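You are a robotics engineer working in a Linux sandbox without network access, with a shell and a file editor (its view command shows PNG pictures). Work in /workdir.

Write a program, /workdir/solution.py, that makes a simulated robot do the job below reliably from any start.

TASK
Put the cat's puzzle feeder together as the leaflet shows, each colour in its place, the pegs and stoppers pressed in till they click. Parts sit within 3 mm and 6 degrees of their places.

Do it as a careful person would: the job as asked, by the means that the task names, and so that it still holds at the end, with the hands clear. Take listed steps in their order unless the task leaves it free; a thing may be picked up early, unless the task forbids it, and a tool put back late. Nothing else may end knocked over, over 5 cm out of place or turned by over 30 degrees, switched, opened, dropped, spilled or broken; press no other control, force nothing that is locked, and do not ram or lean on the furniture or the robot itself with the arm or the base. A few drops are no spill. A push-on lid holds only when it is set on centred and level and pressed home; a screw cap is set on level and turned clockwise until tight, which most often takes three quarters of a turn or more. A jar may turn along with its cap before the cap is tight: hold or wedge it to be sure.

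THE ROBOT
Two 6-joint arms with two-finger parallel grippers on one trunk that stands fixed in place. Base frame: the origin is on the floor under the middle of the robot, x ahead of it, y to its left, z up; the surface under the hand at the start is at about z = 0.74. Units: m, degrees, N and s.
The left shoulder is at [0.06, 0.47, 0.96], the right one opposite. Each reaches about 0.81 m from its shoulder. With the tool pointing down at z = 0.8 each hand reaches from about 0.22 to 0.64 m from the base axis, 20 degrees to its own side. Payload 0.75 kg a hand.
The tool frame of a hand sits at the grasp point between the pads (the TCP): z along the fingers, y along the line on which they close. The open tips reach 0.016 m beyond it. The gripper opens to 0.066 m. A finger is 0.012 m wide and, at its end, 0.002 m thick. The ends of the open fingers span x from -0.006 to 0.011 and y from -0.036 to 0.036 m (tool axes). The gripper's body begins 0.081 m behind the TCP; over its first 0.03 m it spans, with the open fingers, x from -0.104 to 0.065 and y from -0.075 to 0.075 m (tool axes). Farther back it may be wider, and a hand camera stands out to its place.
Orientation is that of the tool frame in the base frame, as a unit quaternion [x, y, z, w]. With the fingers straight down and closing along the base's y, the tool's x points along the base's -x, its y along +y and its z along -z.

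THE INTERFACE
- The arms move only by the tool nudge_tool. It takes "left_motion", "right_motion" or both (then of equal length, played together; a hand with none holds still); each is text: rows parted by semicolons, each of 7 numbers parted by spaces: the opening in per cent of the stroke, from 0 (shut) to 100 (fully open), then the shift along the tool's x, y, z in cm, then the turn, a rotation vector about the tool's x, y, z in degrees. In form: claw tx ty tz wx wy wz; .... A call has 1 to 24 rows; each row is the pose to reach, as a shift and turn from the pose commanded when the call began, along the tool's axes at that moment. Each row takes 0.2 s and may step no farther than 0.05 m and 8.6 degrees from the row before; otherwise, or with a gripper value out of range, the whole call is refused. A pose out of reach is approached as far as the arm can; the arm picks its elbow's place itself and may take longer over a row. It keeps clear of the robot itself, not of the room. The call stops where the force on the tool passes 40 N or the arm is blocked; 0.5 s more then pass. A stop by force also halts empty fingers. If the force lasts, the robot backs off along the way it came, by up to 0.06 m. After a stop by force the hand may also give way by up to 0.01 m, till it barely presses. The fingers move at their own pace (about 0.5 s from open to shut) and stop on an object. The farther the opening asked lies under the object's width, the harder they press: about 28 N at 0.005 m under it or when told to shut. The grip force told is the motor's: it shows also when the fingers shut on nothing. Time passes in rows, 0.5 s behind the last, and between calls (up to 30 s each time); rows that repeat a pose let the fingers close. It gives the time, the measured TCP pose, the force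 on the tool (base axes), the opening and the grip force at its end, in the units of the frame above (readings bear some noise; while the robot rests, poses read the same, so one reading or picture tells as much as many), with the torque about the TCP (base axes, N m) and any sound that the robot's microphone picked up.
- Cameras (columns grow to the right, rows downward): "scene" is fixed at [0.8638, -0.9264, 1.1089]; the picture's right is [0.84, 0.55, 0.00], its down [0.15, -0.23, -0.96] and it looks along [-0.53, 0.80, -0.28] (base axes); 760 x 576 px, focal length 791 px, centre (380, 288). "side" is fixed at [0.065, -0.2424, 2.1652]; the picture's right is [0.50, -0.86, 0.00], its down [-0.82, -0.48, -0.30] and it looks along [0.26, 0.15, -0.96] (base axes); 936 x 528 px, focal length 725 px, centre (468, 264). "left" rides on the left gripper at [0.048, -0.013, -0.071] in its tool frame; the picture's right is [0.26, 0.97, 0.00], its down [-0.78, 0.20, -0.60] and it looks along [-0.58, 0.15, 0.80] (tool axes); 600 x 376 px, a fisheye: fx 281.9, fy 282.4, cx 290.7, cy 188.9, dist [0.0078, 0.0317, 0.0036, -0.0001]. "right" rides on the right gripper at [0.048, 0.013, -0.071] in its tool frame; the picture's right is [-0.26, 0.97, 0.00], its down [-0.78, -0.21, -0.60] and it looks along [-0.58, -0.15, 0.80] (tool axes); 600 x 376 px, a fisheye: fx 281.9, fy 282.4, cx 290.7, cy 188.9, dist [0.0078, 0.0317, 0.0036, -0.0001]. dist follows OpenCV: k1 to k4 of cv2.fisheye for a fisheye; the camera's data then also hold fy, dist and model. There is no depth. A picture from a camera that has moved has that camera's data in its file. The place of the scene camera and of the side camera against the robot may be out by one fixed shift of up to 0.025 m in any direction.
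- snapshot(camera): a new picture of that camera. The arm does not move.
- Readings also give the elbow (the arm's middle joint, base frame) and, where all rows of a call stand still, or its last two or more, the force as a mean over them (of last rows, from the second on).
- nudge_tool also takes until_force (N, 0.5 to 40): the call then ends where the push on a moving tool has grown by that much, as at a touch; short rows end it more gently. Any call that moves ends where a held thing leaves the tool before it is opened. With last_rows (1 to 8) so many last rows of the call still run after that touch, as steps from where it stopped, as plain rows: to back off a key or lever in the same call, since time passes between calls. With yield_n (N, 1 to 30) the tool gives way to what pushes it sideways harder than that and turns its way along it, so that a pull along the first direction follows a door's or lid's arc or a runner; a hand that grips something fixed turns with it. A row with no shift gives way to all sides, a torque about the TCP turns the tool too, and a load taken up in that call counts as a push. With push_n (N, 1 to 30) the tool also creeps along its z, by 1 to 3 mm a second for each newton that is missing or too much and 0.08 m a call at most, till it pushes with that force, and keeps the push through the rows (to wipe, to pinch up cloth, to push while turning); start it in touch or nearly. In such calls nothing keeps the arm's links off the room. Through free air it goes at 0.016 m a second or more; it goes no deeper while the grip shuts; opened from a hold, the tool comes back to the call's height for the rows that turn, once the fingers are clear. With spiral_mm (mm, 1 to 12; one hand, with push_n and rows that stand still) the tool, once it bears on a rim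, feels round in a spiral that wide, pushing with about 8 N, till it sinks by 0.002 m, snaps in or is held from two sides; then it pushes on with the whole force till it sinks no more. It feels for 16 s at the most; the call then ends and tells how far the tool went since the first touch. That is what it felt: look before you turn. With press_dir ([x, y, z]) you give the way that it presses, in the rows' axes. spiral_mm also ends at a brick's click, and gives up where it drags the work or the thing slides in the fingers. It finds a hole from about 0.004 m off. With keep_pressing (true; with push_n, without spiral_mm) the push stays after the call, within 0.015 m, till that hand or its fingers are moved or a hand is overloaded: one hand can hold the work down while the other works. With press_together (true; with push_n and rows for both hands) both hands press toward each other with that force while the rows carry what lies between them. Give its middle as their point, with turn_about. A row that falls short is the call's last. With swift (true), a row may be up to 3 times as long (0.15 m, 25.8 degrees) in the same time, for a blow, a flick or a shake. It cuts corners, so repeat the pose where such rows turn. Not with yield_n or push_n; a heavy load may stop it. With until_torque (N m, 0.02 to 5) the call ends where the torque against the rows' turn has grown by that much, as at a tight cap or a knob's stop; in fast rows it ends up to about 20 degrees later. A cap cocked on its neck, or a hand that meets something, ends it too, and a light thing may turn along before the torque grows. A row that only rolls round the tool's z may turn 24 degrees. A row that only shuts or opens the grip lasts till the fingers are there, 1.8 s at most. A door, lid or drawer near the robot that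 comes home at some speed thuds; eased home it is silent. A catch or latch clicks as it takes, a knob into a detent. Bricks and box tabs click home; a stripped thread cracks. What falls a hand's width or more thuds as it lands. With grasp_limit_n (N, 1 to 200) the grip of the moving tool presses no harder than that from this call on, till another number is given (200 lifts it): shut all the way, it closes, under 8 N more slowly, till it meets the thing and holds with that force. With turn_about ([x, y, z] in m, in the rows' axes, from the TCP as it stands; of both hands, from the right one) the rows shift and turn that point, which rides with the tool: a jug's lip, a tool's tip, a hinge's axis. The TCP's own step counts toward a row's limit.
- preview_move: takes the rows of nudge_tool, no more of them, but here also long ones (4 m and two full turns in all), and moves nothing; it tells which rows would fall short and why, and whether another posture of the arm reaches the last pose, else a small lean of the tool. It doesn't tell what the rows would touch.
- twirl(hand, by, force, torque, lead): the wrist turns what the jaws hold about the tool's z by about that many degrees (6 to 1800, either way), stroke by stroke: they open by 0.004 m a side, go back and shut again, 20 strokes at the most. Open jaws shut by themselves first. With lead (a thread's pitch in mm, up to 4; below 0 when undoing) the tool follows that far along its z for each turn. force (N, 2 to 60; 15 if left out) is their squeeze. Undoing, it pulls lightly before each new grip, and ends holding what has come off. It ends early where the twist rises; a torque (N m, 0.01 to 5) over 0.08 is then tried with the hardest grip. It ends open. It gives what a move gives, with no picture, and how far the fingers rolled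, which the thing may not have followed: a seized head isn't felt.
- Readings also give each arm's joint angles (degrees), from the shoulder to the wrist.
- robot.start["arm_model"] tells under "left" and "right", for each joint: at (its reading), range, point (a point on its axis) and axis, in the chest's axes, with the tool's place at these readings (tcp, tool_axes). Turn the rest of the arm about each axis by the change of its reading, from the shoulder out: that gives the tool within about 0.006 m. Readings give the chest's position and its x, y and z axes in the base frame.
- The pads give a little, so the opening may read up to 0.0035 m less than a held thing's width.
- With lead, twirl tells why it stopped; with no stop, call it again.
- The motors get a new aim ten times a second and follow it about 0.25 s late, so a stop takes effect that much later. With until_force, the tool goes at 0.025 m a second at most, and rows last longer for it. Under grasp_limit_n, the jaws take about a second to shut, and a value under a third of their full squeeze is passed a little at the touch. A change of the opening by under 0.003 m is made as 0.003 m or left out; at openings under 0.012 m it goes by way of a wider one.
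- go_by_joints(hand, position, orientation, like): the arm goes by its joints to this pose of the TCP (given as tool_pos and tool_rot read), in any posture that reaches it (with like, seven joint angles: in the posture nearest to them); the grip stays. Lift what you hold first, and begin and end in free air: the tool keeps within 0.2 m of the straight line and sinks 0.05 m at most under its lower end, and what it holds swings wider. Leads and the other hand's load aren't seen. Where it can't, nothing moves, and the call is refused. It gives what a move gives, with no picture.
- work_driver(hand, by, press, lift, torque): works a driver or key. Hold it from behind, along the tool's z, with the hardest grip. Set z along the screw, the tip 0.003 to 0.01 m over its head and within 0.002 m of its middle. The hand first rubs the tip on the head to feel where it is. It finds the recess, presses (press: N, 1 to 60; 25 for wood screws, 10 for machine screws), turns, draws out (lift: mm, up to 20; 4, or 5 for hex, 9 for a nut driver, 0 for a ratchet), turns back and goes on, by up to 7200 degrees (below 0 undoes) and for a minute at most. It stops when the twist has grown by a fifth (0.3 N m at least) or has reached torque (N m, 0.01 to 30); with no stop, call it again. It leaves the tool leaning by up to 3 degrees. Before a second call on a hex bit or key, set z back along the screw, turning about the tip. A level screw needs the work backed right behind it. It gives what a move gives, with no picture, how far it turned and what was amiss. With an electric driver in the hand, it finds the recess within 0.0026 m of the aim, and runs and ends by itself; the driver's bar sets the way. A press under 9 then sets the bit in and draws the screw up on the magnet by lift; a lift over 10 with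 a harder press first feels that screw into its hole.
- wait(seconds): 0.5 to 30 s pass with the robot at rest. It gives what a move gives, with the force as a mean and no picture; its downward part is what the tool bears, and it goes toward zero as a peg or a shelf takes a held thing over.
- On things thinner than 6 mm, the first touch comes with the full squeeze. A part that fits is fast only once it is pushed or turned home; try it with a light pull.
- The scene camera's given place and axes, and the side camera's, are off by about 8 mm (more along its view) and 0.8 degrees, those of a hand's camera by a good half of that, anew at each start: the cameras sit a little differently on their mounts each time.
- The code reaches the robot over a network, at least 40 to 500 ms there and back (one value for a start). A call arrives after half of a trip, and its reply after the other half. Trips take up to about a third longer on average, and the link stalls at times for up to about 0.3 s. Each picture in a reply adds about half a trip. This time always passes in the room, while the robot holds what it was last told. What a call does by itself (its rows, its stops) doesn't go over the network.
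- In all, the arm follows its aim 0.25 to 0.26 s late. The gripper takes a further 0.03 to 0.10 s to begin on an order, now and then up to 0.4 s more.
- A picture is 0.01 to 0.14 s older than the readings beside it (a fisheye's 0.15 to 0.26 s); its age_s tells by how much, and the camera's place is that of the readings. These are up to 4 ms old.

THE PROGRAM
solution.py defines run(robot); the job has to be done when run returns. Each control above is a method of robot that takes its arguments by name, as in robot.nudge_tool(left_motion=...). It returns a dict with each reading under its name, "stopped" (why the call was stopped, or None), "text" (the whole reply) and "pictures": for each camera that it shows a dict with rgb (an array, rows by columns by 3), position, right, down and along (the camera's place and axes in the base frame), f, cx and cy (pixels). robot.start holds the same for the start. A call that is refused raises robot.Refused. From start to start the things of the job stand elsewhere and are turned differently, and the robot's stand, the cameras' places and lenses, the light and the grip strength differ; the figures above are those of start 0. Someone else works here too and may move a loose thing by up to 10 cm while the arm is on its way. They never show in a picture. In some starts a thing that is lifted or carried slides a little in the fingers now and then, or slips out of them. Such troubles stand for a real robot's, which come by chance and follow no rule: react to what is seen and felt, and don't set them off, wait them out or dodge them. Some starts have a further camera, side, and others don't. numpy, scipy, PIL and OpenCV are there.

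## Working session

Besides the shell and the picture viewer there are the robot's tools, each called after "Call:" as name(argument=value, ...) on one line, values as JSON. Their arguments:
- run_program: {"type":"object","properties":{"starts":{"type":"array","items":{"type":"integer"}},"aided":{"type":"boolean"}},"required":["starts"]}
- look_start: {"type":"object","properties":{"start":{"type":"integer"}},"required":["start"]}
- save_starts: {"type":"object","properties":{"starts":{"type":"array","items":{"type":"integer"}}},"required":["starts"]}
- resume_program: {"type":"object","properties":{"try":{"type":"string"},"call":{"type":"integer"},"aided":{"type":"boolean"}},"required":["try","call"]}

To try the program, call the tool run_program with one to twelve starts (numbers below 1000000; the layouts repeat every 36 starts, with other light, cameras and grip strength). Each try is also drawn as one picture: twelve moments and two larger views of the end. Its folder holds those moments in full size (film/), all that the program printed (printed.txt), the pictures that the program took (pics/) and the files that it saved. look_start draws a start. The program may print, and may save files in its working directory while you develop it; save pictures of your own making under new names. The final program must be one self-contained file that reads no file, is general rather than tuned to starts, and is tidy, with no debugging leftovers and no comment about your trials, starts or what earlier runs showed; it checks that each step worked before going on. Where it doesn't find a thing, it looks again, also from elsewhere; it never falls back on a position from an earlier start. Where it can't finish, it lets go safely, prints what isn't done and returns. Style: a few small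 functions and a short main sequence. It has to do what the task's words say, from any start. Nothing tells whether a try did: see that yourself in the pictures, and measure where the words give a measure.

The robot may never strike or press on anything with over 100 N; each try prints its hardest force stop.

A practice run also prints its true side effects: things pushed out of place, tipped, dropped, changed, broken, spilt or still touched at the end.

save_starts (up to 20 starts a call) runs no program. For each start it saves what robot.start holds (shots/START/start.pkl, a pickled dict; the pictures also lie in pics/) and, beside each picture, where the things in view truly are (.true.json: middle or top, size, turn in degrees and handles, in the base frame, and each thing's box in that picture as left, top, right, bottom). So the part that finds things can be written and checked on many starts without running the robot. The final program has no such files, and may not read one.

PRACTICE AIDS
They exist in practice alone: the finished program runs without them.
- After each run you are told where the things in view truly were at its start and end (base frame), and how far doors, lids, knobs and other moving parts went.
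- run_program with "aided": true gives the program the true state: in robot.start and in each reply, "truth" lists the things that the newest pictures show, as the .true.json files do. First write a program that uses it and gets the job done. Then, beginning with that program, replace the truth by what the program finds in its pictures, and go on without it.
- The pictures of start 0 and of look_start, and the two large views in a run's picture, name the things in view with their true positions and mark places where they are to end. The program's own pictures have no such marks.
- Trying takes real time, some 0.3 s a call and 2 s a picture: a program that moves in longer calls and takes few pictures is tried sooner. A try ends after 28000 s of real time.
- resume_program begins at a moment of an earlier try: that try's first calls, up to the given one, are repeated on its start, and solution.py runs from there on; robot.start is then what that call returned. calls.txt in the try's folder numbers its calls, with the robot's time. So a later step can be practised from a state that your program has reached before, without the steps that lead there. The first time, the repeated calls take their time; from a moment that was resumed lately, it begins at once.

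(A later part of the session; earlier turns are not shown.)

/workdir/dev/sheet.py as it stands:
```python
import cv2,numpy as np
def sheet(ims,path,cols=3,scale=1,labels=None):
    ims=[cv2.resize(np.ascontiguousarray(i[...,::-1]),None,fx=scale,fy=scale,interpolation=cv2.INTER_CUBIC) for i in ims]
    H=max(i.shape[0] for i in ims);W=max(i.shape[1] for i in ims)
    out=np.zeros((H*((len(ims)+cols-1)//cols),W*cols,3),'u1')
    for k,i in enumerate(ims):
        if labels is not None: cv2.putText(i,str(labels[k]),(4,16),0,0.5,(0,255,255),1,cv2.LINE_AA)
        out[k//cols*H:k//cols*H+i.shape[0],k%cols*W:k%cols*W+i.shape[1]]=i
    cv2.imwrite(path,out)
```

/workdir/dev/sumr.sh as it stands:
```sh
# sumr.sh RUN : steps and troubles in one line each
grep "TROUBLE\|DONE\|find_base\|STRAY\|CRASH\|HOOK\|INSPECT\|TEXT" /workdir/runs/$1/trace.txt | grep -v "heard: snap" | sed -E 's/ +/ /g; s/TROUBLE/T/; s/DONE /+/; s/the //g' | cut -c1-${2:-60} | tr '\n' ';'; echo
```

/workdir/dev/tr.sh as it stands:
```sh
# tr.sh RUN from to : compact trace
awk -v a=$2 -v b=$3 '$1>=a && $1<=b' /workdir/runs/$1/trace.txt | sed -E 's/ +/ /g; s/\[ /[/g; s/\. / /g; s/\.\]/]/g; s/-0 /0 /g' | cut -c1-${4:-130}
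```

Call:
run_program(starts=[356,357,358,329,344,348,359,325,339,352])

```text
start 356: the program ran to its end; ended at 1039 s after 755 calls; force stops 0; side effects: none; picture: runs/021_start356/film.png
truly, at the start (base frame, m): puzzle feeder base middle [0.447, 0.025, 0.763], turned -89.0 degrees; wavy fence middle [0.367, -0.221, 0.771], turned -89.0 degrees; wavy fence middle [0.367, -0.267, 0.771], turned -89.0 degrees; wavy fence middle [0.368, -0.313, 0.771], turned -89.0 degrees; treat well middle [0.328, 0.411, 0.767], turned -62.0 degrees; treat well middle [0.312, 0.274, 0.767], turned 119.0 degrees; treat well middle [0.296, 0.111, 0.767], turned 98.0 degrees; knob cover middle [0.496, 0.461, 0.76], turned 14.0 degrees; knob cover middle [0.43, 0.276, 0.766], turned -174.0 degrees; knob cover middle [0.413, 0.347, 0.766], turned -5.0 degrees; forked post middle [0.465, 0.39, 0.794], turned -89.0 degrees; forked post middle [0.466, 0.33, 0.794], turned -89.0 degrees; treat drum middle [0.541, 0.337, 0.777], turned -89.0 degrees; tall peg middle [0.293, -0.089, 0.761], turned -163.0 degrees; short peg middle [0.58, -0.264, 0.761], turned -26.0 degrees; tall peg middle [0.439, -0.19, 0.761], turned -33.0 degrees
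truly, at the end (base frame, m): puzzle feeder base middle [0.447, 0.025, 0.763], turned -89.0 degrees; wavy fence middle [0.397, -0.109, 0.779], turned -89.0 degrees; wavy fence middle [0.397, -0.07, 0.779], turned 91.0 degrees; wavy fence middle [0.396, -0.032, 0.779], turned 91.0 degrees; treat well middle [0.39, 0.149, 0.775], turned -140.0 degrees; treat well middle [0.392, 0.087, 0.775], turned -122.0 degrees; treat well middle [0.393, 0.027, 0.775], turned -178.0 degrees; knob cover middle [0.39, 0.148, 0.797], turned 148.0 degrees; knob cover middle [0.392, 0.088, 0.797], turned -12.0 degrees; knob cover middle [0.393, 0.028, 0.797], turned 72.0 degrees; forked post middle [0.504, 0.161, 0.802], turned 91.0 degrees; forked post middle [0.507, 0.041, 0.802], turned 91.0 degrees; treat drum middle [0.506, 0.1, 0.824], turned 91.0 degrees; tall peg middle [0.518, -0.019, 0.793], turned -105.0 degrees; short peg middle [0.473, -0.108, 0.783], turned -76.0 degrees; tall peg middle [0.473, -0.064, 0.794], turned 172.0 degrees
po po dr st st ta ta ta sh sh sh fe fe fe we we we re ye bl ok | calls 755 troubles 1 real 1781 cpu 87 MB 275

start 357: the program ran to its end; ended at 1157 s after 832 calls; force stops 0; side effects: none; picture: runs/021_start357/film.png
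truly, at the start (base frame, m): puzzle feeder base middle [0.462, -0.111, 0.763], turned -92.0 degrees; wavy fence middle [0.369, -0.352, 0.771], turned -92.0 degrees; wavy fence middle [0.367, -0.398, 0.771], turned -92.0 degrees; wavy fence middle [0.366, -0.444, 0.771], turned -92.0 degrees; treat well middle [0.344, 0.268, 0.767], turned -92.0 degrees; treat well middle [0.481, 0.302, 0.767], turned 89.0 degrees; treat well middle [0.332, 0.208, 0.767], turned 85.0 degrees; knob cover middle [0.417, 0.186, 0.766], turned -92.0 degrees; knob cover middle [0.414, 0.106, 0.766], turned -92.0 degrees; knob cover middle [0.419, 0.266, 0.766], turned -92.0 degrees; forked post middle [0.499, 0.253, 0.794], turned -92.0 degrees; forked post middle [0.497, 0.193, 0.794], turned -92.0 degrees; treat drum middle [0.572, 0.196, 0.777], turned -92.0 degrees; tall peg middle [0.481, -0.294, 0.761], turned 62.0 degrees; short peg middle [0.569, -0.519, 0.761], turned -103.0 degrees; tall peg middle [0.463, -0.574, 0.749], turned 116.0 degrees
truly, at the end (base frame, m): puzzle feeder base middle [0.462, -0.111, 0.763], turned -92.0 degrees; wavy fence middle [0.406, -0.241, 0.779], turned -92.0 degrees; wavy fence middle [0.407, -0.203, 0.779], turned -92.0 degrees; wavy fence middle [0.408, -0.165, 0.779], turned -92.0 degrees; treat well middle [0.407, -0.105, 0.775], turned -1.0 degrees; treat well middle [0.412, 0.016, 0.775], turned -8.0 degrees; treat well middle [0.409, -0.045, 0.775], turned -113.0 degrees; knob cover middle [0.413, 0.016, 0.797], turned -23.0 degrees; knob cover middle [0.409, -0.044, 0.797], turned 148.0 degrees; knob cover middle [0.407, -0.106, 0.797], turned 118.0 degrees; forked post middle [0.526, 0.022, 0.802], turned -92.0 degrees; forked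 post middle [0.522, -0.098, 0.802], turned -92.0 degrees; treat drum middle [0.524, -0.038, 0.824], turned -92.0 degrees; tall peg middle [0.483, -0.201, 0.794], turned 161.0 degrees; short peg middle [0.529, -0.202, 0.782], turned -30.0 degrees; tall peg middle [0.53, -0.158, 0.794], turned 158.0 degrees
po po dr st st ta ta ta sh sh sh fe fe fe we we we re ye bl ok | calls 832 troubles 1 real 1883 cpu 106 MB 287

start 358: the program ran to its end; ended at 1232 s after 798 calls; force stops 0; side effects: none; picture: runs/021_start358/film.png
truly, at the start (base frame, m): puzzle feeder base middle [0.451, -0.068, 0.763], turned -90.0 degrees; wavy fence middle [0.367, -0.312, 0.771], turned -90.0 degrees; wavy fence middle [0.368, -0.358, 0.771], turned -90.0 degrees; wavy fence middle [0.368, -0.404, 0.771], turned -90.0 degrees; treat well middle [0.323, 0.365, 0.762], turned 66.0 degrees; treat well middle [0.319, 0.226, 0.767], turned -90.0 degrees; treat well middle [0.303, 0.153, 0.767], turned -144.0 degrees; knob cover middle [0.601, 0.223, 0.761], turned -115.0 degrees; knob cover middle [0.394, 0.147, 0.766], turned -90.0 degrees; knob cover middle [0.4, 0.333, 0.766], turned 86.0 degrees; forked post middle [0.473, 0.297, 0.794], turned -90.0 degrees; forked post middle [0.473, 0.237, 0.794], turned -90.0 degrees; treat drum middle [0.584, 0.067, 0.771], turned 92.0 degrees; tall peg middle [0.585, -0.216, 0.761], turned -152.0 degrees; short peg middle [0.602, -0.041, 0.753], turned 18.0 degrees; tall peg middle [0.639, -0.395, 0.749], turned -115.0 degrees
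truly, at the end (base frame, m): puzzle feeder base middle [0.451, -0.068, 0.763], turned -90.0 degrees; wavy fence middle [0.399, -0.124, 0.779], turned -90.0 degrees; wavy fence middle [0.4, -0.2, 0.779], turned -90.0 degrees; wavy fence middle [0.4, -0.162, 0.779], turned -89.0 degrees; treat well middle [0.396, -0.065, 0.775], turned -120.0 degrees; treat well middle [0.396, 0.056, 0.775], turned 25.0 degrees; treat well middle [0.396, -0.004, 0.775], turned -26.0 degrees; knob cover middle [0.397, 0.056, 0.797], turned 131.0 degrees; knob cover middle [0.395, -0.003, 0.797], turned -40.0 degrees; knob cover middle [0.395, -0.065, 0.797], turned -85.0 degrees; forked post middle [0.51, 0.068, 0.802], turned -90.0 degrees; forked post middle [0.511, -0.053, 0.802], turned -90.0 degrees; treat drum middle [0.51, 0.006, 0.824], turned 91.0 degrees; tall peg middle [0.475, -0.157, 0.794], turned 142.0 degrees; short peg middle [0.521, -0.156, 0.782], turned -160.0 degrees; tall peg middle [0.522, -0.2, 0.794], turned 56.0 degrees
po po dr st st ta ta ta sh sh sh fe fe fe we we we re ye bl ok | calls 798 troubles 0 real 1989 cpu 126 MB 280

start 329: the program ran to its end; ended at 1284 s after 847 calls; force stops 0; side effects: none; picture: runs/021_start329/film.png
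truly, at the start (base frame, m): puzzle feeder base middle [0.451, -0.092, 0.763], turned 114.0 degrees; wavy fence middle [0.368, -0.308, 0.771], turned -92.0 degrees; wavy fence middle [0.366, -0.354, 0.771], turned -92.0 degrees; wavy fence middle [0.365, -0.4, 0.771], turned -92.0 degrees; treat well middle [0.332, 0.305, 0.767], turned 87.0 degrees; treat well middle [0.338, 0.232, 0.767], turned -92.0 degrees; treat well middle [0.336, 0.152, 0.767], turned -92.0 degrees; knob cover middle [0.402, 0.219, 0.766], turned 75.0 degrees; knob cover middle [0.411, 0.15, 0.766], turned -92.0 degrees; knob cover middle [0.433, 0.329, 0.766], turned 172.0 degrees; forked post middle [0.495, 0.298, 0.794], turned -92.0 degrees; forked post middle [0.493, 0.238, 0.794], turned -92.0 degrees; treat drum middle [0.569, 0.276, 0.777], turned -90.0 degrees; tall peg middle [0.308, -0.333, 0.761], turned -2.0 degrees; short peg middle [0.419, -0.483, 0.761], turned 113.0 degrees; tall peg middle [0.296, -0.437, 0.761], turned 84.0 degrees
truly, at the end (base frame, m): puzzle feeder base middle [0.451, -0.092, 0.763], turned 114.0 degrees; wavy fence middle [0.445, 0.05, 0.779], turned -66.0 degrees; wavy fence middle [0.475, -0.02, 0.779], turned 114.0 degrees; wavy fence middle [0.46, 0.015, 0.779], turned 114.0 degrees; treat well middle [0.551, -0.184, 0.775], turned -175.0 degrees; treat well middle [0.526, -0.129, 0.775], turned 11.0 degrees; treat well middle [0.5, -0.073, 0.775], turned -35.0 degrees; knob cover middle [0.551, -0.184, 0.797], turned 147.0 degrees; knob cover middle [0.526, -0.129, 0.797], turned -12.0 degrees; knob cover middle [0.5, -0.072, 0.797], turned 31.0 degrees; forked post middle [0.402, -0.13, 0.802], turned -66.0 degrees; forked post middle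 [0.451, -0.24, 0.802], turned 114.0 degrees; treat drum middle [0.427, -0.186, 0.824], turned 114.0 degrees; tall peg middle [0.369, -0.08, 0.794], turned 148.0 degrees; short peg middle [0.375, 0.019, 0.782], turned -93.0 degrees; tall peg middle [0.393, -0.021, 0.794], turned 162.0 degrees
po po dr st st ta ta ta sh sh sh fe fe fe we we we re ye bl ok | calls 846 troubles 1 real 2143 cpu 123 MB 291

start 344: the program ran to its end; ended at 1282 s after 884 calls; force stops 0; side effects: none; picture: runs/021_start344/film.png
truly, at the start (base frame, m): puzzle feeder base middle [0.357, -0.149, 0.763], turned 101.0 degrees; wavy fence middle [0.32, -0.354, 0.771], turned -90.0 degrees; wavy fence middle [0.32, -0.4, 0.771], turned -90.0 degrees; wavy fence middle [0.32, -0.446, 0.771], turned -90.0 degrees; treat well middle [0.275, 0.265, 0.767], turned -90.0 degrees; treat well middle [0.275, 0.185, 0.767], turned -90.0 degrees; treat well middle [0.275, 0.105, 0.767], turned -90.0 degrees; knob cover middle [0.35, 0.185, 0.766], turned -90.0 degrees; knob cover middle [0.373, 0.078, 0.766], turned 18.0 degrees; knob cover middle [0.349, 0.322, 0.761], turned 128.0 degrees; forked post middle [0.43, 0.255, 0.794], turned -90.0 degrees; forked post middle [0.43, 0.195, 0.794], turned -90.0 degrees; treat drum middle [0.469, 0.213, 0.771], turned -90.0 degrees; tall peg middle [0.259, -0.408, 0.761], turned -21.0 degrees; short peg middle [0.345, -0.493, 0.761], turned -57.0 degrees; tall peg middle [0.539, -0.41, 0.761], turned -1.0 degrees
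truly, at the end (base frame, m): puzzle feeder base middle [0.357, -0.149, 0.763], turned 101.0 degrees; wavy fence middle [0.398, -0.085, 0.779], turned -79.0 degrees; wavy fence middle [0.391, -0.047, 0.779], turned 100.0 degrees; wavy fence middle [0.384, -0.009, 0.779], turned 100.0 degrees; treat well middle [0.433, -0.263, 0.775], turned 96.0 degrees; treat well middle [0.422, -0.202, 0.775], turned -66.0 degrees; treat well middle [0.411, -0.142, 0.775], turned -82.0 degrees; knob cover middle [0.434, -0.263, 0.797], turned -46.0 degrees; knob cover middle [0.421, -0.201, 0.797], turned -127.0 degrees; knob cover middle [0.411, -0.142, 0.797], turned -46.0 degrees; forked post middle [0.301, -0.174, 0.802], turned -79.0 degrees; forked post middle [0.323, -0.293, 0.802], turned 101.0 degrees; treat drum middle [0.312, -0.235, 0.824], turned -80.0 degrees; tall peg middle [0.28, -0.118, 0.794], turned 12.0 degrees; short peg middle [0.325, -0.109, 0.783], turned -27.0 degrees; tall peg middle [0.264, -0.031, 0.794], turned -65.0 degrees
po po dr st st ta ta ta sh sh sh fe fe fe we we we re ye bl ok | calls 880 troubles 1 real 2042 cpu 124 MB 300

start 348: the program ran to its end; ended at 1199 s after 774 calls; force stops 0; side effects: none; picture: runs/021_start348/film.png
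truly, at the start (base frame, m): puzzle feeder base middle [0.455, -0.06, 0.763], turned -90.0 degrees; wavy fence middle [0.37, -0.304, 0.771], turned -90.0 degrees; wavy fence middle [0.37, -0.35, 0.771], turned -90.0 degrees; wavy fence middle [0.37, -0.396, 0.771], turned -90.0 degrees; treat well middle [0.337, 0.148, 0.767], turned -12.0 degrees; treat well middle [0.424, 0.156, 0.767], turned 58.0 degrees; treat well middle [0.308, 0.066, 0.767], turned 76.0 degrees; knob cover middle [0.4, 0.235, 0.766], turned -90.0 degrees; knob cover middle [0.593, 0.172, 0.766], turned -88.0 degrees; knob cover middle [0.411, 0.374, 0.761], turned 10.0 degrees; forked post middle [0.48, 0.305, 0.794], turned -90.0 degrees; forked post middle [0.48, 0.245, 0.794], turned -90.0 degrees; treat drum middle [0.735, 0.337, 0.759], turned 93.0 degrees; tall peg middle [0.353, -0.437, 0.761], turned 97.0 degrees; short peg middle [0.492, -0.512, 0.749], turned -25.0 degrees; tall peg middle [0.605, -0.378, 0.758], turned 27.0 degrees
truly, at the end (base frame, m): puzzle feeder base middle [0.455, -0.06, 0.763], turned -90.0 degrees; wavy fence middle [0.403, -0.192, 0.779], turned -90.0 degrees; wavy fence middle [0.403, -0.154, 0.779], turned -90.0 degrees; wavy fence middle [0.403, -0.116, 0.779], turned -90.0 degrees; treat well middle [0.4, 0.004, 0.775], turned -177.0 degrees; treat well middle [0.401, 0.065, 0.775], turned -79.0 degrees; treat well middle [0.401, -0.057, 0.775], turned 46.0 degrees; knob cover middle [0.401, 0.066, 0.797], turned -1.0 degrees; knob cover middle [0.4, 0.004, 0.797], turned -179.0 degrees; knob cover middle [0.401, -0.058, 0.797], turned -163.0 degrees; forked post middle [0.515, -0.045, 0.802], turned -90.0 degrees; forked post middle [0.515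, 0.075, 0.802], turned -90.0 degrees; treat drum middle [0.515, 0.014, 0.824], turned 90.0 degrees; tall peg middle [0.525, -0.193, 0.793], turned -12.0 degrees; short peg middle [0.525, -0.149, 0.783], turned -139.0 degrees; tall peg middle [0.525, -0.105, 0.794], turned -97.0 degrees
po po dr st st ta ta ta sh sh sh fe fe fe we we we re ye bl ok | calls 774 troubles 1 real 1908 cpu 111 MB 291

start 359: the program ran to its end; ended at 1195 s after 719 calls; force stops 0; side effects: none; picture: runs/021_start359/film.png
truly, at the start (base frame, m): puzzle feeder base middle [0.49, 0.099, 0.763], turned 179.0 degrees; wavy fence middle [0.404, -0.221, 0.771], turned -90.0 degrees; wavy fence middle [0.404, -0.267, 0.771], turned -90.0 degrees; wavy fence middle [0.403, -0.313, 0.771], turned -90.0 degrees; treat well middle [0.363, 0.421, 0.767], turned -60.0 degrees; treat well middle [0.552, 0.452, 0.763], turned -129.0 degrees; treat well middle [0.361, 0.238, 0.767], turned -90.0 degrees; knob cover middle [0.436, 0.317, 0.766], turned -90.0 degrees; knob cover middle [0.436, 0.237, 0.766], turned -90.0 degrees; knob cover middle [0.471, 0.458, 0.76], turned 170.0 degrees; forked post middle [0.517, 0.387, 0.794], turned -90.0 degrees; forked post middle [0.516, 0.327, 0.794], turned -90.0 degrees; treat drum middle [0.627, 0.289, 0.771], turned 95.0 degrees; tall peg middle [0.479, -0.065, 0.761], turned 104.0 degrees; short peg middle [0.609, -0.299, 0.761], turned -165.0 degrees; tall peg middle [0.35, -0.382, 0.761], turned 26.0 degrees
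truly, at the end (base frame, m): puzzle feeder base middle [0.49, 0.099, 0.763], turned 179.0 degrees; wavy fence middle [0.436, 0.153, 0.779], turned -1.0 degrees; wavy fence middle [0.359, 0.153, 0.779], turned 179.0 degrees; wavy fence middle [0.398, 0.152, 0.779], turned -1.0 degrees; treat well middle [0.494, 0.153, 0.775], turned 149.0 degrees; treat well middle [0.616, 0.151, 0.775], turned 91.0 degrees; treat well middle [0.556, 0.152, 0.775], turned -169.0 degrees; knob cover middle [0.616, 0.152, 0.797], turned 29.0 degrees; knob cover middle [0.556, 0.152, 0.797], turned -178.0 degrees; knob cover middle [0.494, 0.154, 0.797], turned 90.0 degrees; forked post middle [0.624, 0.037, 0.802], turned -1.0 degrees; forked post middle [0.504, 0.039, 0.802], turned -1.0 degrees; treat drum middle [0.563, 0.038, 0.824], turned 179.0 degrees; tall peg middle [0.356, 0.032, 0.794], turned -88.0 degrees; short peg middle [0.357, 0.078, 0.783], turned -172.0 degrees; tall peg middle [0.444, 0.03, 0.793], turned -104.0 degrees
po po dr st st ta ta ta sh sh sh fe fe fe we we we re ye bl ok | calls 719 troubles 0 real 1889 cpu 84 MB 273

start 325: the program ran to its end; ended at 1454 s after 871 calls; force stops 0; side effects: none; picture: runs/021_start325/film.png
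truly, at the start (base frame, m): puzzle feeder base middle [0.429, -0.02, 0.763], turned 80.0 degrees; wavy fence middle [0.364, -0.257, 0.771], turned -91.0 degrees; wavy fence middle [0.364, -0.303, 0.771], turned -91.0 degrees; wavy fence middle [0.363, -0.349, 0.771], turned -91.0 degrees; treat well middle [0.393, 0.385, 0.767], turned 74.0 degrees; treat well middle [0.315, 0.28, 0.767], turned 135.0 degrees; treat well middle [0.491, 0.242, 0.767], turned -162.0 degrees; knob cover middle [0.425, 0.315, 0.766], turned -158.0 degrees; knob cover middle [0.361, 0.209, 0.766], turned 1.0 degrees; knob cover middle [0.536, 0.358, 0.766], turned 169.0 degrees; forked post middle [0.484, 0.35, 0.794], turned -91.0 degrees; forked post middle [0.483, 0.29, 0.794], turned -91.0 degrees; treat drum middle [0.657, 0.319, 0.759], turned 86.0 degrees; tall peg middle [0.353, -0.22, 0.761], turned 99.0 degrees; short peg middle [0.43, -0.222, 0.761], turned 60.0 degrees; tall peg middle [0.6, -0.232, 0.757], turned -30.0 degrees
truly, at the end (base frame, m): puzzle feeder base middle [0.429, -0.02, 0.763], turned 80.0 degrees; wavy fence middle [0.49, 0.025, 0.779], turned -100.0 degrees; wavy fence middle [0.503, 0.101, 0.779], turned -100.0 degrees; wavy fence middle [0.497, 0.063, 0.779], turned -100.0 degrees; treat well middle [0.471, -0.093, 0.775], turned 152.0 degrees; treat well middle [0.461, -0.153, 0.775], turned -109.0 degrees; treat well middle [0.482, -0.032, 0.775], turned -142.0 degrees; knob cover middle [0.46, -0.154, 0.797], turned -2.0 degrees; knob cover middle [0.471, -0.092, 0.797], turned 69.0 degrees; knob cover middle [0.481, -0.032, 0.797], turned -8.0 degrees; forked post middle [0.347, -0.143, 0.802], turned -100.0 degrees; forked post middle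 [0.368, -0.025, 0.802], turned 80.0 degrees; treat drum middle [0.357, -0.085, 0.824], turned 80.0 degrees; tall peg middle [0.384, 0.123, 0.793], turned -174.0 degrees; short peg middle [0.429, 0.115, 0.783], turned -20.0 degrees; tall peg middle [0.421, 0.071, 0.793], turned -161.0 degrees
po po dr st st ta ta ta sh sh sh fe fe fe we we we re ye bl ok | calls 870 troubles 0 real 2329 cpu 105 MB 273

start 339: the program ran to its end; ended at 1973 s after 1298 calls; force stops 1, the hardest at 40 N; side effects: none; picture: runs/021_start339/film.png
truly, at the start (base frame, m): puzzle feeder base middle [0.507, -0.034, 0.763], turned 73.0 degrees; wavy fence middle [0.42, -0.254, 0.771], turned -90.0 degrees; wavy fence middle [0.42, -0.3, 0.771], turned -90.0 degrees; wavy fence middle [0.42, -0.346, 0.771], turned -90.0 degrees; treat well middle [0.375, 0.365, 0.767], turned -90.0 degrees; treat well middle [0.357, 0.297, 0.767], turned -52.0 degrees; treat well middle [0.355, 0.202, 0.767], turned -141.0 degrees; knob cover middle [0.439, 0.274, 0.766], turned -72.0 degrees; knob cover middle [0.45, 0.205, 0.766], turned -90.0 degrees; knob cover middle [0.464, 0.428, 0.76], turned -126.0 degrees; forked post middle [0.53, 0.355, 0.794], turned -90.0 degrees; forked post middle [0.53, 0.295, 0.794], turned -90.0 degrees; treat drum middle [0.594, 0.391, 0.771], turned -85.0 degrees; tall peg middle [0.348, -0.271, 0.761], turned -63.0 degrees; short peg middle [0.433, -0.444, 0.749], turned -94.0 degrees; tall peg middle [0.631, -0.342, 0.761], turned 160.0 degrees
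truly, at the end (base frame, m): puzzle feeder base middle [0.502, -0.029, 0.763], turned 75.0 degrees; wavy fence middle [0.578, 0.048, 0.779], turned 75.0 degrees; wavy fence middle [0.587, 0.084, 0.779], turned 75.0 degrees; wavy fence middle [0.567, 0.011, 0.779], turned -105.0 degrees; treat well middle [0.521, -0.164, 0.775], turned -179.0 degrees; treat well middle [0.537, -0.105, 0.775], turned -80.0 degrees; treat well middle [0.553, -0.047, 0.775], turned 68.0 degrees; knob cover middle [0.521, -0.164, 0.797], turned -93.0 degrees; knob cover middle [0.537, -0.104, 0.797], turned -99.0 degrees; knob cover middle [0.552, -0.047, 0.797], turned 158.0 degrees; forked post middle [0.441, -0.028, 0.802], turned -105.0 degrees; forked post middle [0.409, -0.144, 0.802], turned -105.0 degrees; treat drum middle [0.424, -0.087, 0.824], turned -105.0 degrees; tall peg middle [0.503, 0.063, 0.793], turned 79.0 degrees; short peg middle [0.458, 0.075, 0.783], turned -2.0 degrees; tall peg middle [0.447, 0.033, 0.793], turned 170.0 degrees
OUT
po po dr st st ta ta ta sh sh sh fe fe fe we we we re ye bl REDO fe | calls 1295 troubles 7 real 3601 cpu 185 MB 309

start 352: the program ran to its end; ended at 1332 s after 882 calls; force stops 0; side effects: none; picture: runs/021_start352/film.png
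truly, at the start (base frame, m): puzzle feeder base middle [0.44, -0.109, 0.763], turned 175.0 degrees; wavy fence middle [0.363, -0.313, 0.771], turned -91.0 degrees; wavy fence middle [0.362, -0.359, 0.771], turned -91.0 degrees; wavy fence middle [0.362, -0.405, 0.771], turned -91.0 degrees; treat well middle [0.385, 0.315, 0.767], turned 22.0 degrees; treat well middle [0.477, 0.363, 0.762], turned 31.0 degrees; treat well middle [0.582, 0.122, 0.767], turned 16.0 degrees; knob cover middle [0.401, 0.226, 0.766], turned -91.0 degrees; knob cover middle [0.323, 0.229, 0.766], turned -124.0 degrees; knob cover middle [0.499, 0.075, 0.766], turned -28.0 degrees; forked post middle [0.482, 0.295, 0.794], turned -91.0 degrees; forked post middle [0.481, 0.235, 0.794], turned -91.0 degrees; treat drum middle [0.344, 0.127, 0.771], turned 177.0 degrees; tall peg middle [0.361, -0.257, 0.761], turned 0.0 degrees; short peg middle [0.487, -0.268, 0.761], turned 62.0 degrees; tall peg middle [0.306, -0.338, 0.761], turned 17.0 degrees
truly, at the end (base frame, m): puzzle feeder base middle [0.44, -0.109, 0.763], turned 175.0 degrees; wavy fence middle [0.389, -0.052, 0.779], turned -5.0 degrees; wavy fence middle [0.351, -0.049, 0.779], turned -5.0 degrees; wavy fence middle [0.313, -0.045, 0.779], turned -5.0 degrees; treat well middle [0.508, -0.061, 0.775], turned -134.0 degrees; treat well middle [0.569, -0.066, 0.775], turned 121.0 degrees; treat well middle [0.448, -0.055, 0.775], turned -9.0 degrees; knob cover middle [0.569, -0.065, 0.797], turned 176.0 degrees; knob cover middle [0.508, -0.06, 0.797], turned -68.0 degrees; knob cover middle [0.448, -0.054, 0.797], turned -108.0 degrees; forked post middle [0.569, -0.182, 0.802], turned -5.0 degrees; forked post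 middle [0.449, -0.17, 0.802], turned -5.0 degrees; treat drum middle [0.511, -0.176, 0.824], turned -5.0 degrees; tall peg middle [0.349, -0.125, 0.794], turned -105.0 degrees; short peg middle [0.305, -0.12, 0.783], turned -61.0 degrees; tall peg middle [0.301, -0.166, 0.794], turned -35.0 degrees
po po dr st st ta ta ta sh sh sh fe fe fe we we we re ye bl ok | calls 880 troubles 2 real 2126 cpu 106 MB 290
```

```bash
cd /workdir/dev; for s in 356 357 358 329 344 348 359 325 339 352; do echo "$s: snaps $(grep -c 'heard: snap' ../runs/021_start$s/trace.txt) pops $(grep -c 'pop' ../runs/021_start$s/trace.txt) $(grep 'TROUBLE\|STRAY\|CRASH\|HOOK\|TEXT' ../runs/021_start$s/trace.txt | grep -v 'heard: snap' | sed -E 's/ +/ /g' | cut -c1-90 | tr '\n' ';')"; done; sh sumr.sh 021_start339
```

```text
356: snaps 8 pops 0  618 TROUBLE the well isn't where it was;
357: snaps 8 pops 0  547 TROUBLE the fingers missed the short peg;
358: snaps 8 pops 0 
329: snaps 8 pops 0  707 TROUBLE the well isn't where it was;
344: snaps 8 pops 0  48 TROUBLE the blue cover isn't where it was;
348: snaps 8 pops 0  400 TROUBLE the short peg isn't where it was;
359: snaps 8 pops 0 
325: snaps 8 pops 0 
339: snaps 8 pops 0  187 TROUBLE the post lies otherwise; 464 TROUBLE the fingers missed the tall peg; 655 TROUBLE the other hand missed the fence; 768 TEXT right hand out of reach, approached as far as the arm can: row 1 (row 1: joint 2; 770 TROUBLE the arm fell short; 913 TEXT stopped in row 4 (left hand): the force on the tool passed its limit at 40 N (th; 915 TROUBLE stopped in row 4 (left hand): the force on the tool passed its limit at 40 N ; 916 TEXT stopped in row 4 (left hand): the held thing left the tool; the commanded pose i; 918 TROUBLE stopped in row 4 (left hand): the held thing left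 the tool; the commanded pos;1264 TROUBLE the fence isn't where it was;
352: snaps 8 pops 0  178 TEXT stopped in row 5 (right hand): the held thing left the tool; the commanded pose ; 180 TROUBLE stopped in row 5 (right hand): the held thing left the tool; the commanded po; 196 TEXT stopped in row 5 (right hand): the held thing left the tool; the commanded pose ; 198 TROUBLE stopped in row 5 (right hand): the held thing left the tool; the commanded po;
 104 +post 33; 187 T post lies otherwise; 219 +post 115; 246 +drum 27; 299 +stopper 53; 343 +stopper 44; 403 +tall peg 60; 454 +tall peg 51; 464 T fingers missed tall peg; 497 +tall peg 43; 540 +short peg 43; 592 +short peg 52; 634 +short peg 42; 655 T other hand missed fence; 768 TEXT right hand out of reach, approached as far as arm ; 770 T arm fell short; 833 +fence 199; 862 +fence 29; 913 TEXT stopped in row 4 (left hand): force on tool passed; 915 T stopped in row 4 (left hand): force on tool passed it; 916 TEXT stopped in row 4 (left hand): held thing left tool; 918 T stopped in row 4 (left hand): held thing left tool; c; 947 +fence 85; 998 +well 51;1055 +well 57;1106 +well 51;1153 +red cover 47;1203 +yellow cover 50;1251 +blue cover 48;1251 INSPECT;1264 T fence isn't where it was;1293 +fence 36;
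```

```bash
cd /workdir/dev; sh tr.sh 021_start339 634 835 150 | grep -v "^ *[0-9]* at \[" | head -90
```

```text
 634 DONE short peg 42
 634 ===== fence [56 -52 8]
 634 plan fence [336.5 -85 20 ] up [0 0 1] right w6 o22 lean -40 c0.6 > left w6 o22 lean 41 c1.2 doubt 0.0 (False,)
 637 recheck 0.82 [0.4 0.1]
 642 closed w4.8 miss [-0.4 0.1 -1.1 0 -0.5 -0.1]
 644 grip 35/126 w4.8 [0.3 -0.1 -0.1 -0.2 0.2 -0.2] slid -0.06 reg 218/219
 646 grip 23/127 w4.8 [-0.3 0.1 0.1 0.2 -0.2 0.2] slid -0.00 reg 188/198
 648 passed 34/110 [0.4 -1.3 -1.1 0.1 -0.3 0.5]
 653 let_go w0.0
 655 TROUBLE the other hand missed the fence
 655 recover
 656 grip 23/127 w4.8 [-3.8 0.1 1.3 0.2 -35.1 0 ] slid 0.50 reg 189/200
 656 place last [479.8 -50 23 ] cost 0.1 rest 200.0 lean 15 q [-14 25 107 19 51 -116]
 659 grip 54/114 w4.8 [-0.2 0.1 0 -0.1 -0.3 0.3] slid 0.03 reg 52/56
 665 let_go w4.9
 668 recheck 0.65 [3.5 0.4]
 668 plan fence [244.1 -84.9 19.4] up [0 0 1] right w6 o22 lean 40 c0.6 > left w6 o22 lean -20 c1.2 doubt 0.4 (False,)
 672 recheck 0.69 [0.9 0.1]
 677 closed w4.8 miss [-1.3 0.9 0.7 0 -0.2 0.5]
 679 grip 62/75 w4.8 [-0.2 0.1 0 0.2 0 0.4] slid -0.00 reg 294/307
 681 grip 57/76 w4.8 [0 0 0 -0.1 0.2 -0.3] slid 0.02 reg 224/246
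 683 passed 76/105 [-0.1 0.8 -0.3 -0.6 0.1 -0.4]
 688 closed w4.8 miss [-1.1 -0.4 -0.2 0 -0.2 0.1]
 688 let_go w4.8
 692 grip 49/103 w4.8 [-0.1 -0.1 0 -0.2 0 0 ] slid 0.02 reg 231/241
 692 place GOAL [-14.2 67.6 8 ] cost 5.2 rest 0.0 lean -25 q [46 62 42 -12 56 -146]
 695 grip 68/104 w4.8 [-0.1 -0.2 0.2 1 -0.3 -0.6] slid 0.02 reg 467/516
 698 grip 67/104 w4.8 [0 0 0 0 0.1 0 ] slid 0.10 reg 411/416
 705 grip 66/104 w4.8 [0 0 0 0.3 -0.1 -0.1] slid 0.05 reg 424/445
 712 grip 70/104 w4.8 [0 0 0 0 0 -0.1] slid 0.09 reg 417/429
 719 grip 66/104 w4.8 [-1.3 0.3 3.2 -0.4 0.6 0.6] slid 0.13 reg 424/436
 729 let_go w4.8
 732 recheck 0.64 [3.1 2.4]
 732 plan fence [-13.4 64.4 28.2] up [0 0 1] left w6 o22 lean 25 c1.2 doubt 0.4 (False,)
 735 recheck 0.56 [1.5 3.1]
 740 closed w4.8 miss [0.6 0 1.1 -0.2 0.1 0.1]
 742 grip 26/59 w4.8 [0 -0.1 0.1 0.3 0.1 0 ] slid 0.01 reg 403/427
 742 place GOAL [-13.8 67.6 8 ] cost 3.5 rest 0.0 lean 25 q [45 65 34 -11 60 33]
 744 grip 30/58 w4.8 [0 0.1 -0.1 -0.3 0 0 ] slid 0.02 reg 413/442
 747 grip 23/58 w4.8 [0 0 0 -0.2 0 -0.1] slid 0.03 reg 343/363
 755 let_go w4.8
 758 recheck 0.47 [0.6 0.8]
 762 recheck 0.64 [5.5 12.5]
 762 plan fence [-10.6 71.3 31 ] up [0.1 -0.2 1 ] right* w8 o24 lean 34 c3.5 doubt 0.4 (False,)
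 765 recheck 0.60 [3 3.6]
 767 (refused)
 768 TEXT right hand out of reach, approached as far as the arm can: row 1 (row 1: joint 2 at its end (1 is at the shoulder); short by 0.007 m and 0.0
 770 TROUBLE the arm fell short
 770 recover
 770 let_go w24.8
 772 plan fence [-13.1 72.8 31.6] up [0 -0.2 1 ] left w6 o22 lean 24 c1.2 doubt 0.8 (False,)
 775 recheck 0.61 [1.7 1.8]
 780 closed w4.9 miss [1.5 -1.1 0.7 0.2 0.2 -0.3]
 782 grip 3/47 w4.8 [0.1 0 0 0 0.1 0 ] slid -0.00 reg 405/435
 782 place last [-21.2 -131.3 3.1] cost 0.0 rest 200.0 lean 5 q [54 43 75 3 58 9]
 784 grip 3/47 w4.8 [-0.1 0 0 0 -0.1 0 ] slid 0.06 reg 153/159
 790 let_go w4.8
 793 recheck 0.81 [6.5 5.2]
 793 plan fence [497.8 -47.3 23 ] up [0 1 -0] right w6 o22 lean 0 c0.0 > left w6 o22 lean 45 c1.2 doubt 0.8 (False,)
 796 recheck 0.65 [0.9 0.4]
 801 closed w4.8 miss [0.1 -0.3 1.2 0.1 0 0 ]
 803 grip 96/107 w4.8 [-0.2 -0.1 -0.2 0 0.2 -0.1] slid 0.00 reg 18/18
 806 grip 95/107 w4.8 [0.2 0.1 0.1 0.2 0.1 0 ] slid 0.01 reg 116/129
 808 passed 96/115 [0.4 0.1 0.6 -0.3 -0.1 0.4]
 813 closed w4.8 miss [1.5 0.1 0 0.1 0.2 0.2]
 813 let_go w4.8
 817 grip 47/52 w4.8 [-0.1 -0.1 0.1 0.1 -0.1 -0.1] slid -0.02 reg 249/299
 817 place GOAL [-13.8 67.6 8 ] cost 3.0 rest 0.0 lean 25 q [45 64 36 -11 60 33]
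 819 grip 25/52 w4.8 [0 0 0 0.1 0 -0.1] slid 0.00 reg 426/447
 822 grip 44/51 w4.8 [0.1 -0.1 0.1 0.4 0.1 0 ] slid 0.00 reg 319/340
 830 let_go w4.8
 833 recheck 0.57 [1.1 0 ]
 833 DONE fence 199
 833 ===== fence [94 -52 8]
 833 plan fence [-24.3 -133.7 20.2] up [0 0 1] left w6 o22 lean 20 c1.2 doubt 0.0 (False,)
 835 recheck 0.84 [0.4 0.1]
```

```bash
cd /workdir/dev; sh tr.sh 021_start339 862 947 170 ;  sh tr.sh 021_start339 1251 1300 150 | grep -v "^ *[0-9]* at \["
```

```text
 862 recheck 0.58 [1.1 0.1]
 862 DONE fence 29
 862 ===== fence [132 -52 8]
 862 plan fence [290.2 -84.9 19.4] up [0 0 1] right w6 o22 lean 40 c1.2 > left w6 o22 lean -15 c1.2 doubt 0.0 (False,)
 865 recheck 0.69 [0.9 0.1]
 870 closed w4.8 miss [-1.5 0.1 0.8 0.1 -0.1 0.6]
 872 grip 57/66 w4.8 [-0.2 0.1 0 0.1 -0.1 0.4] slid -0.03 reg 319/346
 874 grip 55/66 w4.8 [0.1 0 0.1 0.1 -0.1 -0.2] slid 0.09 reg 149/170
 876 passed 81/104 [1 0.2 -0.4 -0.6 0.2 -0.2]
 881 closed w4.8 miss [-0.1 -1.4 0.3 0.2 0.1 0.1]
 881 let_go w4.8
 885 grip 70/95 w4.8 [-0.1 -0.1 0.1 -0.2 -0.1 -0.1] slid 0.02 reg 119/138
 885 place GOAL [-86.7 89.9 8 ] cost 1.2 rest 0.0 lean -20 q [38 56 53 -7 54 -155]
 888 grip 69/95 w4.8 [0 -0.1 0.1 0.6 -0.1 -0.2] slid 0.04 reg 374/382
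 890 at [1.2 -0.6 9.3] [0 0.2 0.2] F [1 -1 3]
 891 grip 70/95 w4.8 [0 0 0 0.1 0 0 ] slid 0.02 reg 308/318
 893 at [0.2 -0.4 2.9] [-0.3 -0.1 0.2] F [1 -2 4]
 895 at [0.2 -0.3 -5.6] [-0.3 -0.2 0 ] F [2 -2 3]
 897 at [0.3 0.4 -13.1] [-0.2 -0.1 -0.1] F [0 1 6]
 899 at [0.6 0.3 -13.1] [-0.2 -0.1 -0.2] F [4 -3 0]
 899 let_go w4.8
 902 recheck 0.54 [17.1 89.9]
 902 plan fence [-71 85.1 33 ] up [1 0 0] left* w42 o58 lean 27 c3.9 doubt 0.0 (False,)
 905 recheck 0.52 [3.4 2.1]
 910 closed w39.6 miss [-1.7 -3.1 -2.9 -0.1 0.1 0.2]
 912 look [62 149] [86 190] base moved [-3.5 0.1 1.9]
 912 grip 43/165 w37.4 [0 -0.1 0.1 -0.1 -0.4 -0.4] slid -0.02 reg 211/276
 912 place spot [-510 -109.8 -9 ] cost 4.3 rest 100.0 lean 26 q [-16 32 111 19 62 -121]
 912 ROUTE gap -2.9 at 1/36 ends -2.5 24.8
 913 TEXT stopped in row 4 (left hand): the force on the tool passed its limit at 40 N (the readings are from after the stop); the commanded pose is now the measured one
 915 at [426.8 207.5 47.8] [0.7 1 73.3] F [8 -4 -1]
 915 TROUBLE stopped in row 4 (left hand): the force on the tool passed its limit at 40 N (the readings are from after the stop); the commanded pose is now the measured o
 915 recover
 916 TEXT stopped in row 4 (left hand): the held thing left the tool; the commanded pose is now the measured one
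 918 TROUBLE stopped in row 4 (left hand): the held thing left the tool; the commanded pose is now the measured one
 918 recover
 920 look [156 167] [162 184] base moved [-1.2 -2.3 -0.1]
 922 look [50 84] [54 177] base moved [0 -0.4 0 ]
 922 survey 2 re76 ye80 we70 bl68 we68 we68 fe78 missing [] hints 0
 922 plan fence [-94.2 82.4 27.8] up [0 0 1] left w6 o22 lean -20 c0.0 doubt 0.8 (False,)
 924 recheck 0.68 [1.2 0.5]
 929 closed w4.9 miss [-0.7 0.7 0.7 -0.1 -0.2 -0.2]
 931 grip 56/92 w4.8 [-0.9 -0.1 0.5 0.2 -0.9 0 ] slid 0.14 reg 361/379
 931 place GOAL [-94.3 82.3 8 ] cost 1.4 rest 0.0 lean -21 q [37 60 45 -6 56 -154]
 933 grip 68/92 w4.8 [-0.1 0 0.1 -0.1 -0.1 0.1] slid 0.00 reg 356/381
 935 at [-2.2 -0.8 5.9] [-0.1 0.2 0.2] F [-8 8 3]
 936 grip 69/92 w4.8 [0.1 0 0 -0.2 0 0 ] slid -0.01 reg 311/326
 938 at [-1.5 0.2 1.7] [-0.1 0.2 0.1] F [-15 13 3]
 940 at [0.1 -0.4 -6.7] [0 -0.2 0.1] F [-6 6 3]
 942 at [0.6 0.4 -13.2] [0.1 -0.2 0 ] F [2 0 3]
 944 at [0.6 0.3 -13.3] [0.1 -0.2 0 ] F [4 -4 -1]
 944 let_go w4.8
 947 recheck 0.75 [0.5 0.2]
 947 DONE fence 85
 947 ===== well [-3 -54 8]
 947 plan well [-212 -149.8 16.6] up [0 0 1] right w44 o60 lean -45 c0.0 doubt 0.0 (False,)
1251 recheck 0.89 [1.2 0 ]
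1251 DONE blue cover 48
1251 INSPECT
1254 recheck 0.78 [0.5 0.4]
1254 recheck 0.50 [21.1 91.2]
1254 recheck 0.55 [1.3 0.4]
1257 recheck 0.80 [0.7 0 ]
1257 recheck 0.83 [1.5 0 ]
1257 recheck 0.86 [0.8 0 ]
1257 ===== fence [94 -52 8]
1257 plan fence [-42.7 63.2 40.9] up [0.9 -0.4 0 ] left w40 o56 lean 26 c1.0 doubt 0.0 (False,)
1260 recheck 0.29 [6.1 3 ]
1264 recheck 0.25 [1.5 2.9]
1264 TROUBLE the fence isn't where it was
1264 recover
1268 survey 4 fe77 missing [] hints 0
1268 plan fence [-57.1 72.2 27.8] up [0 0 1] left w6 o22 lean 20 c1.2 doubt 0.4 (False,)
1270 recheck 0.66 [0.7 0.7]
1275 closed w4.9 miss [0.8 0.1 1 -0.2 0.3 0 ]
1277 grip 37/55 w4.8 [0.3 0 0.3 0.6 0.6 0 ] slid 0.13 reg 216/224
1277 place GOAL [-57.2 71.7 8 ] cost 1.7 rest 0.0 lean 20 q [42 60 43 -8 61 30]
1279 grip 23/54 w4.8 [0.1 0 0 0.1 0 0 ] slid 0.01 reg 213/222
1282 grip 37/55 w4.8 [-0.1 0.1 -0.1 -0.3 -0.1 0 ] slid 0.03 reg 208/225
1290 let_go w4.8
1293 recheck 0.68 [0.4 0.2]
1293 DONE fence 36
1293 recover
1293 let_go w22.7
1295 END po po dr st st ta ta ta sh sh sh fe fe fe we we we re ye bl REDO fe | calls 1295 troubles 7 real 3601 cpu 185 MB 309
```

```bash
cd /workdir/dev; cat show.py | head -30; python show.py 021_start339 2 f 644 902 732 758
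```

```text
"show.py run cols crop n... : sheet of the hook's pictures (first at or after call n); crop f=full, c=centre"
import sys,glob,cv2,numpy as np
from sheet import sheet
run,cols,crop=sys.argv[1],int(sys.argv[2]),sys.argv[3]; ims=[]; lab=[]
for a in sys.argv[4:]:
    if ':' in a: run,a=a.split(':')
    F=sorted(glob.glob(glob.glob(f'/workdir/runs/{run}')[0]+'/v/*.jpg')); f=[f for f in F if int(f.split('/')[-1][:4])>=int(a)][0]
    im=cv2.imread(f)[...,::-1]; lab.append(f.split('/')[-1][:-4])
    ims.append(cv2.resize(im,(600,376),interpolation=cv2.INTER_AREA) if crop=='f' else im[90:690,330:830] if crop=='c' else cv2.resize(im[90:690,330:830],None,fx=.6,fy=.6,interpolation=cv2.INTER_AREA))
sheet(ims,'/workdir/pics/a.png',cols,labels=lab)
```

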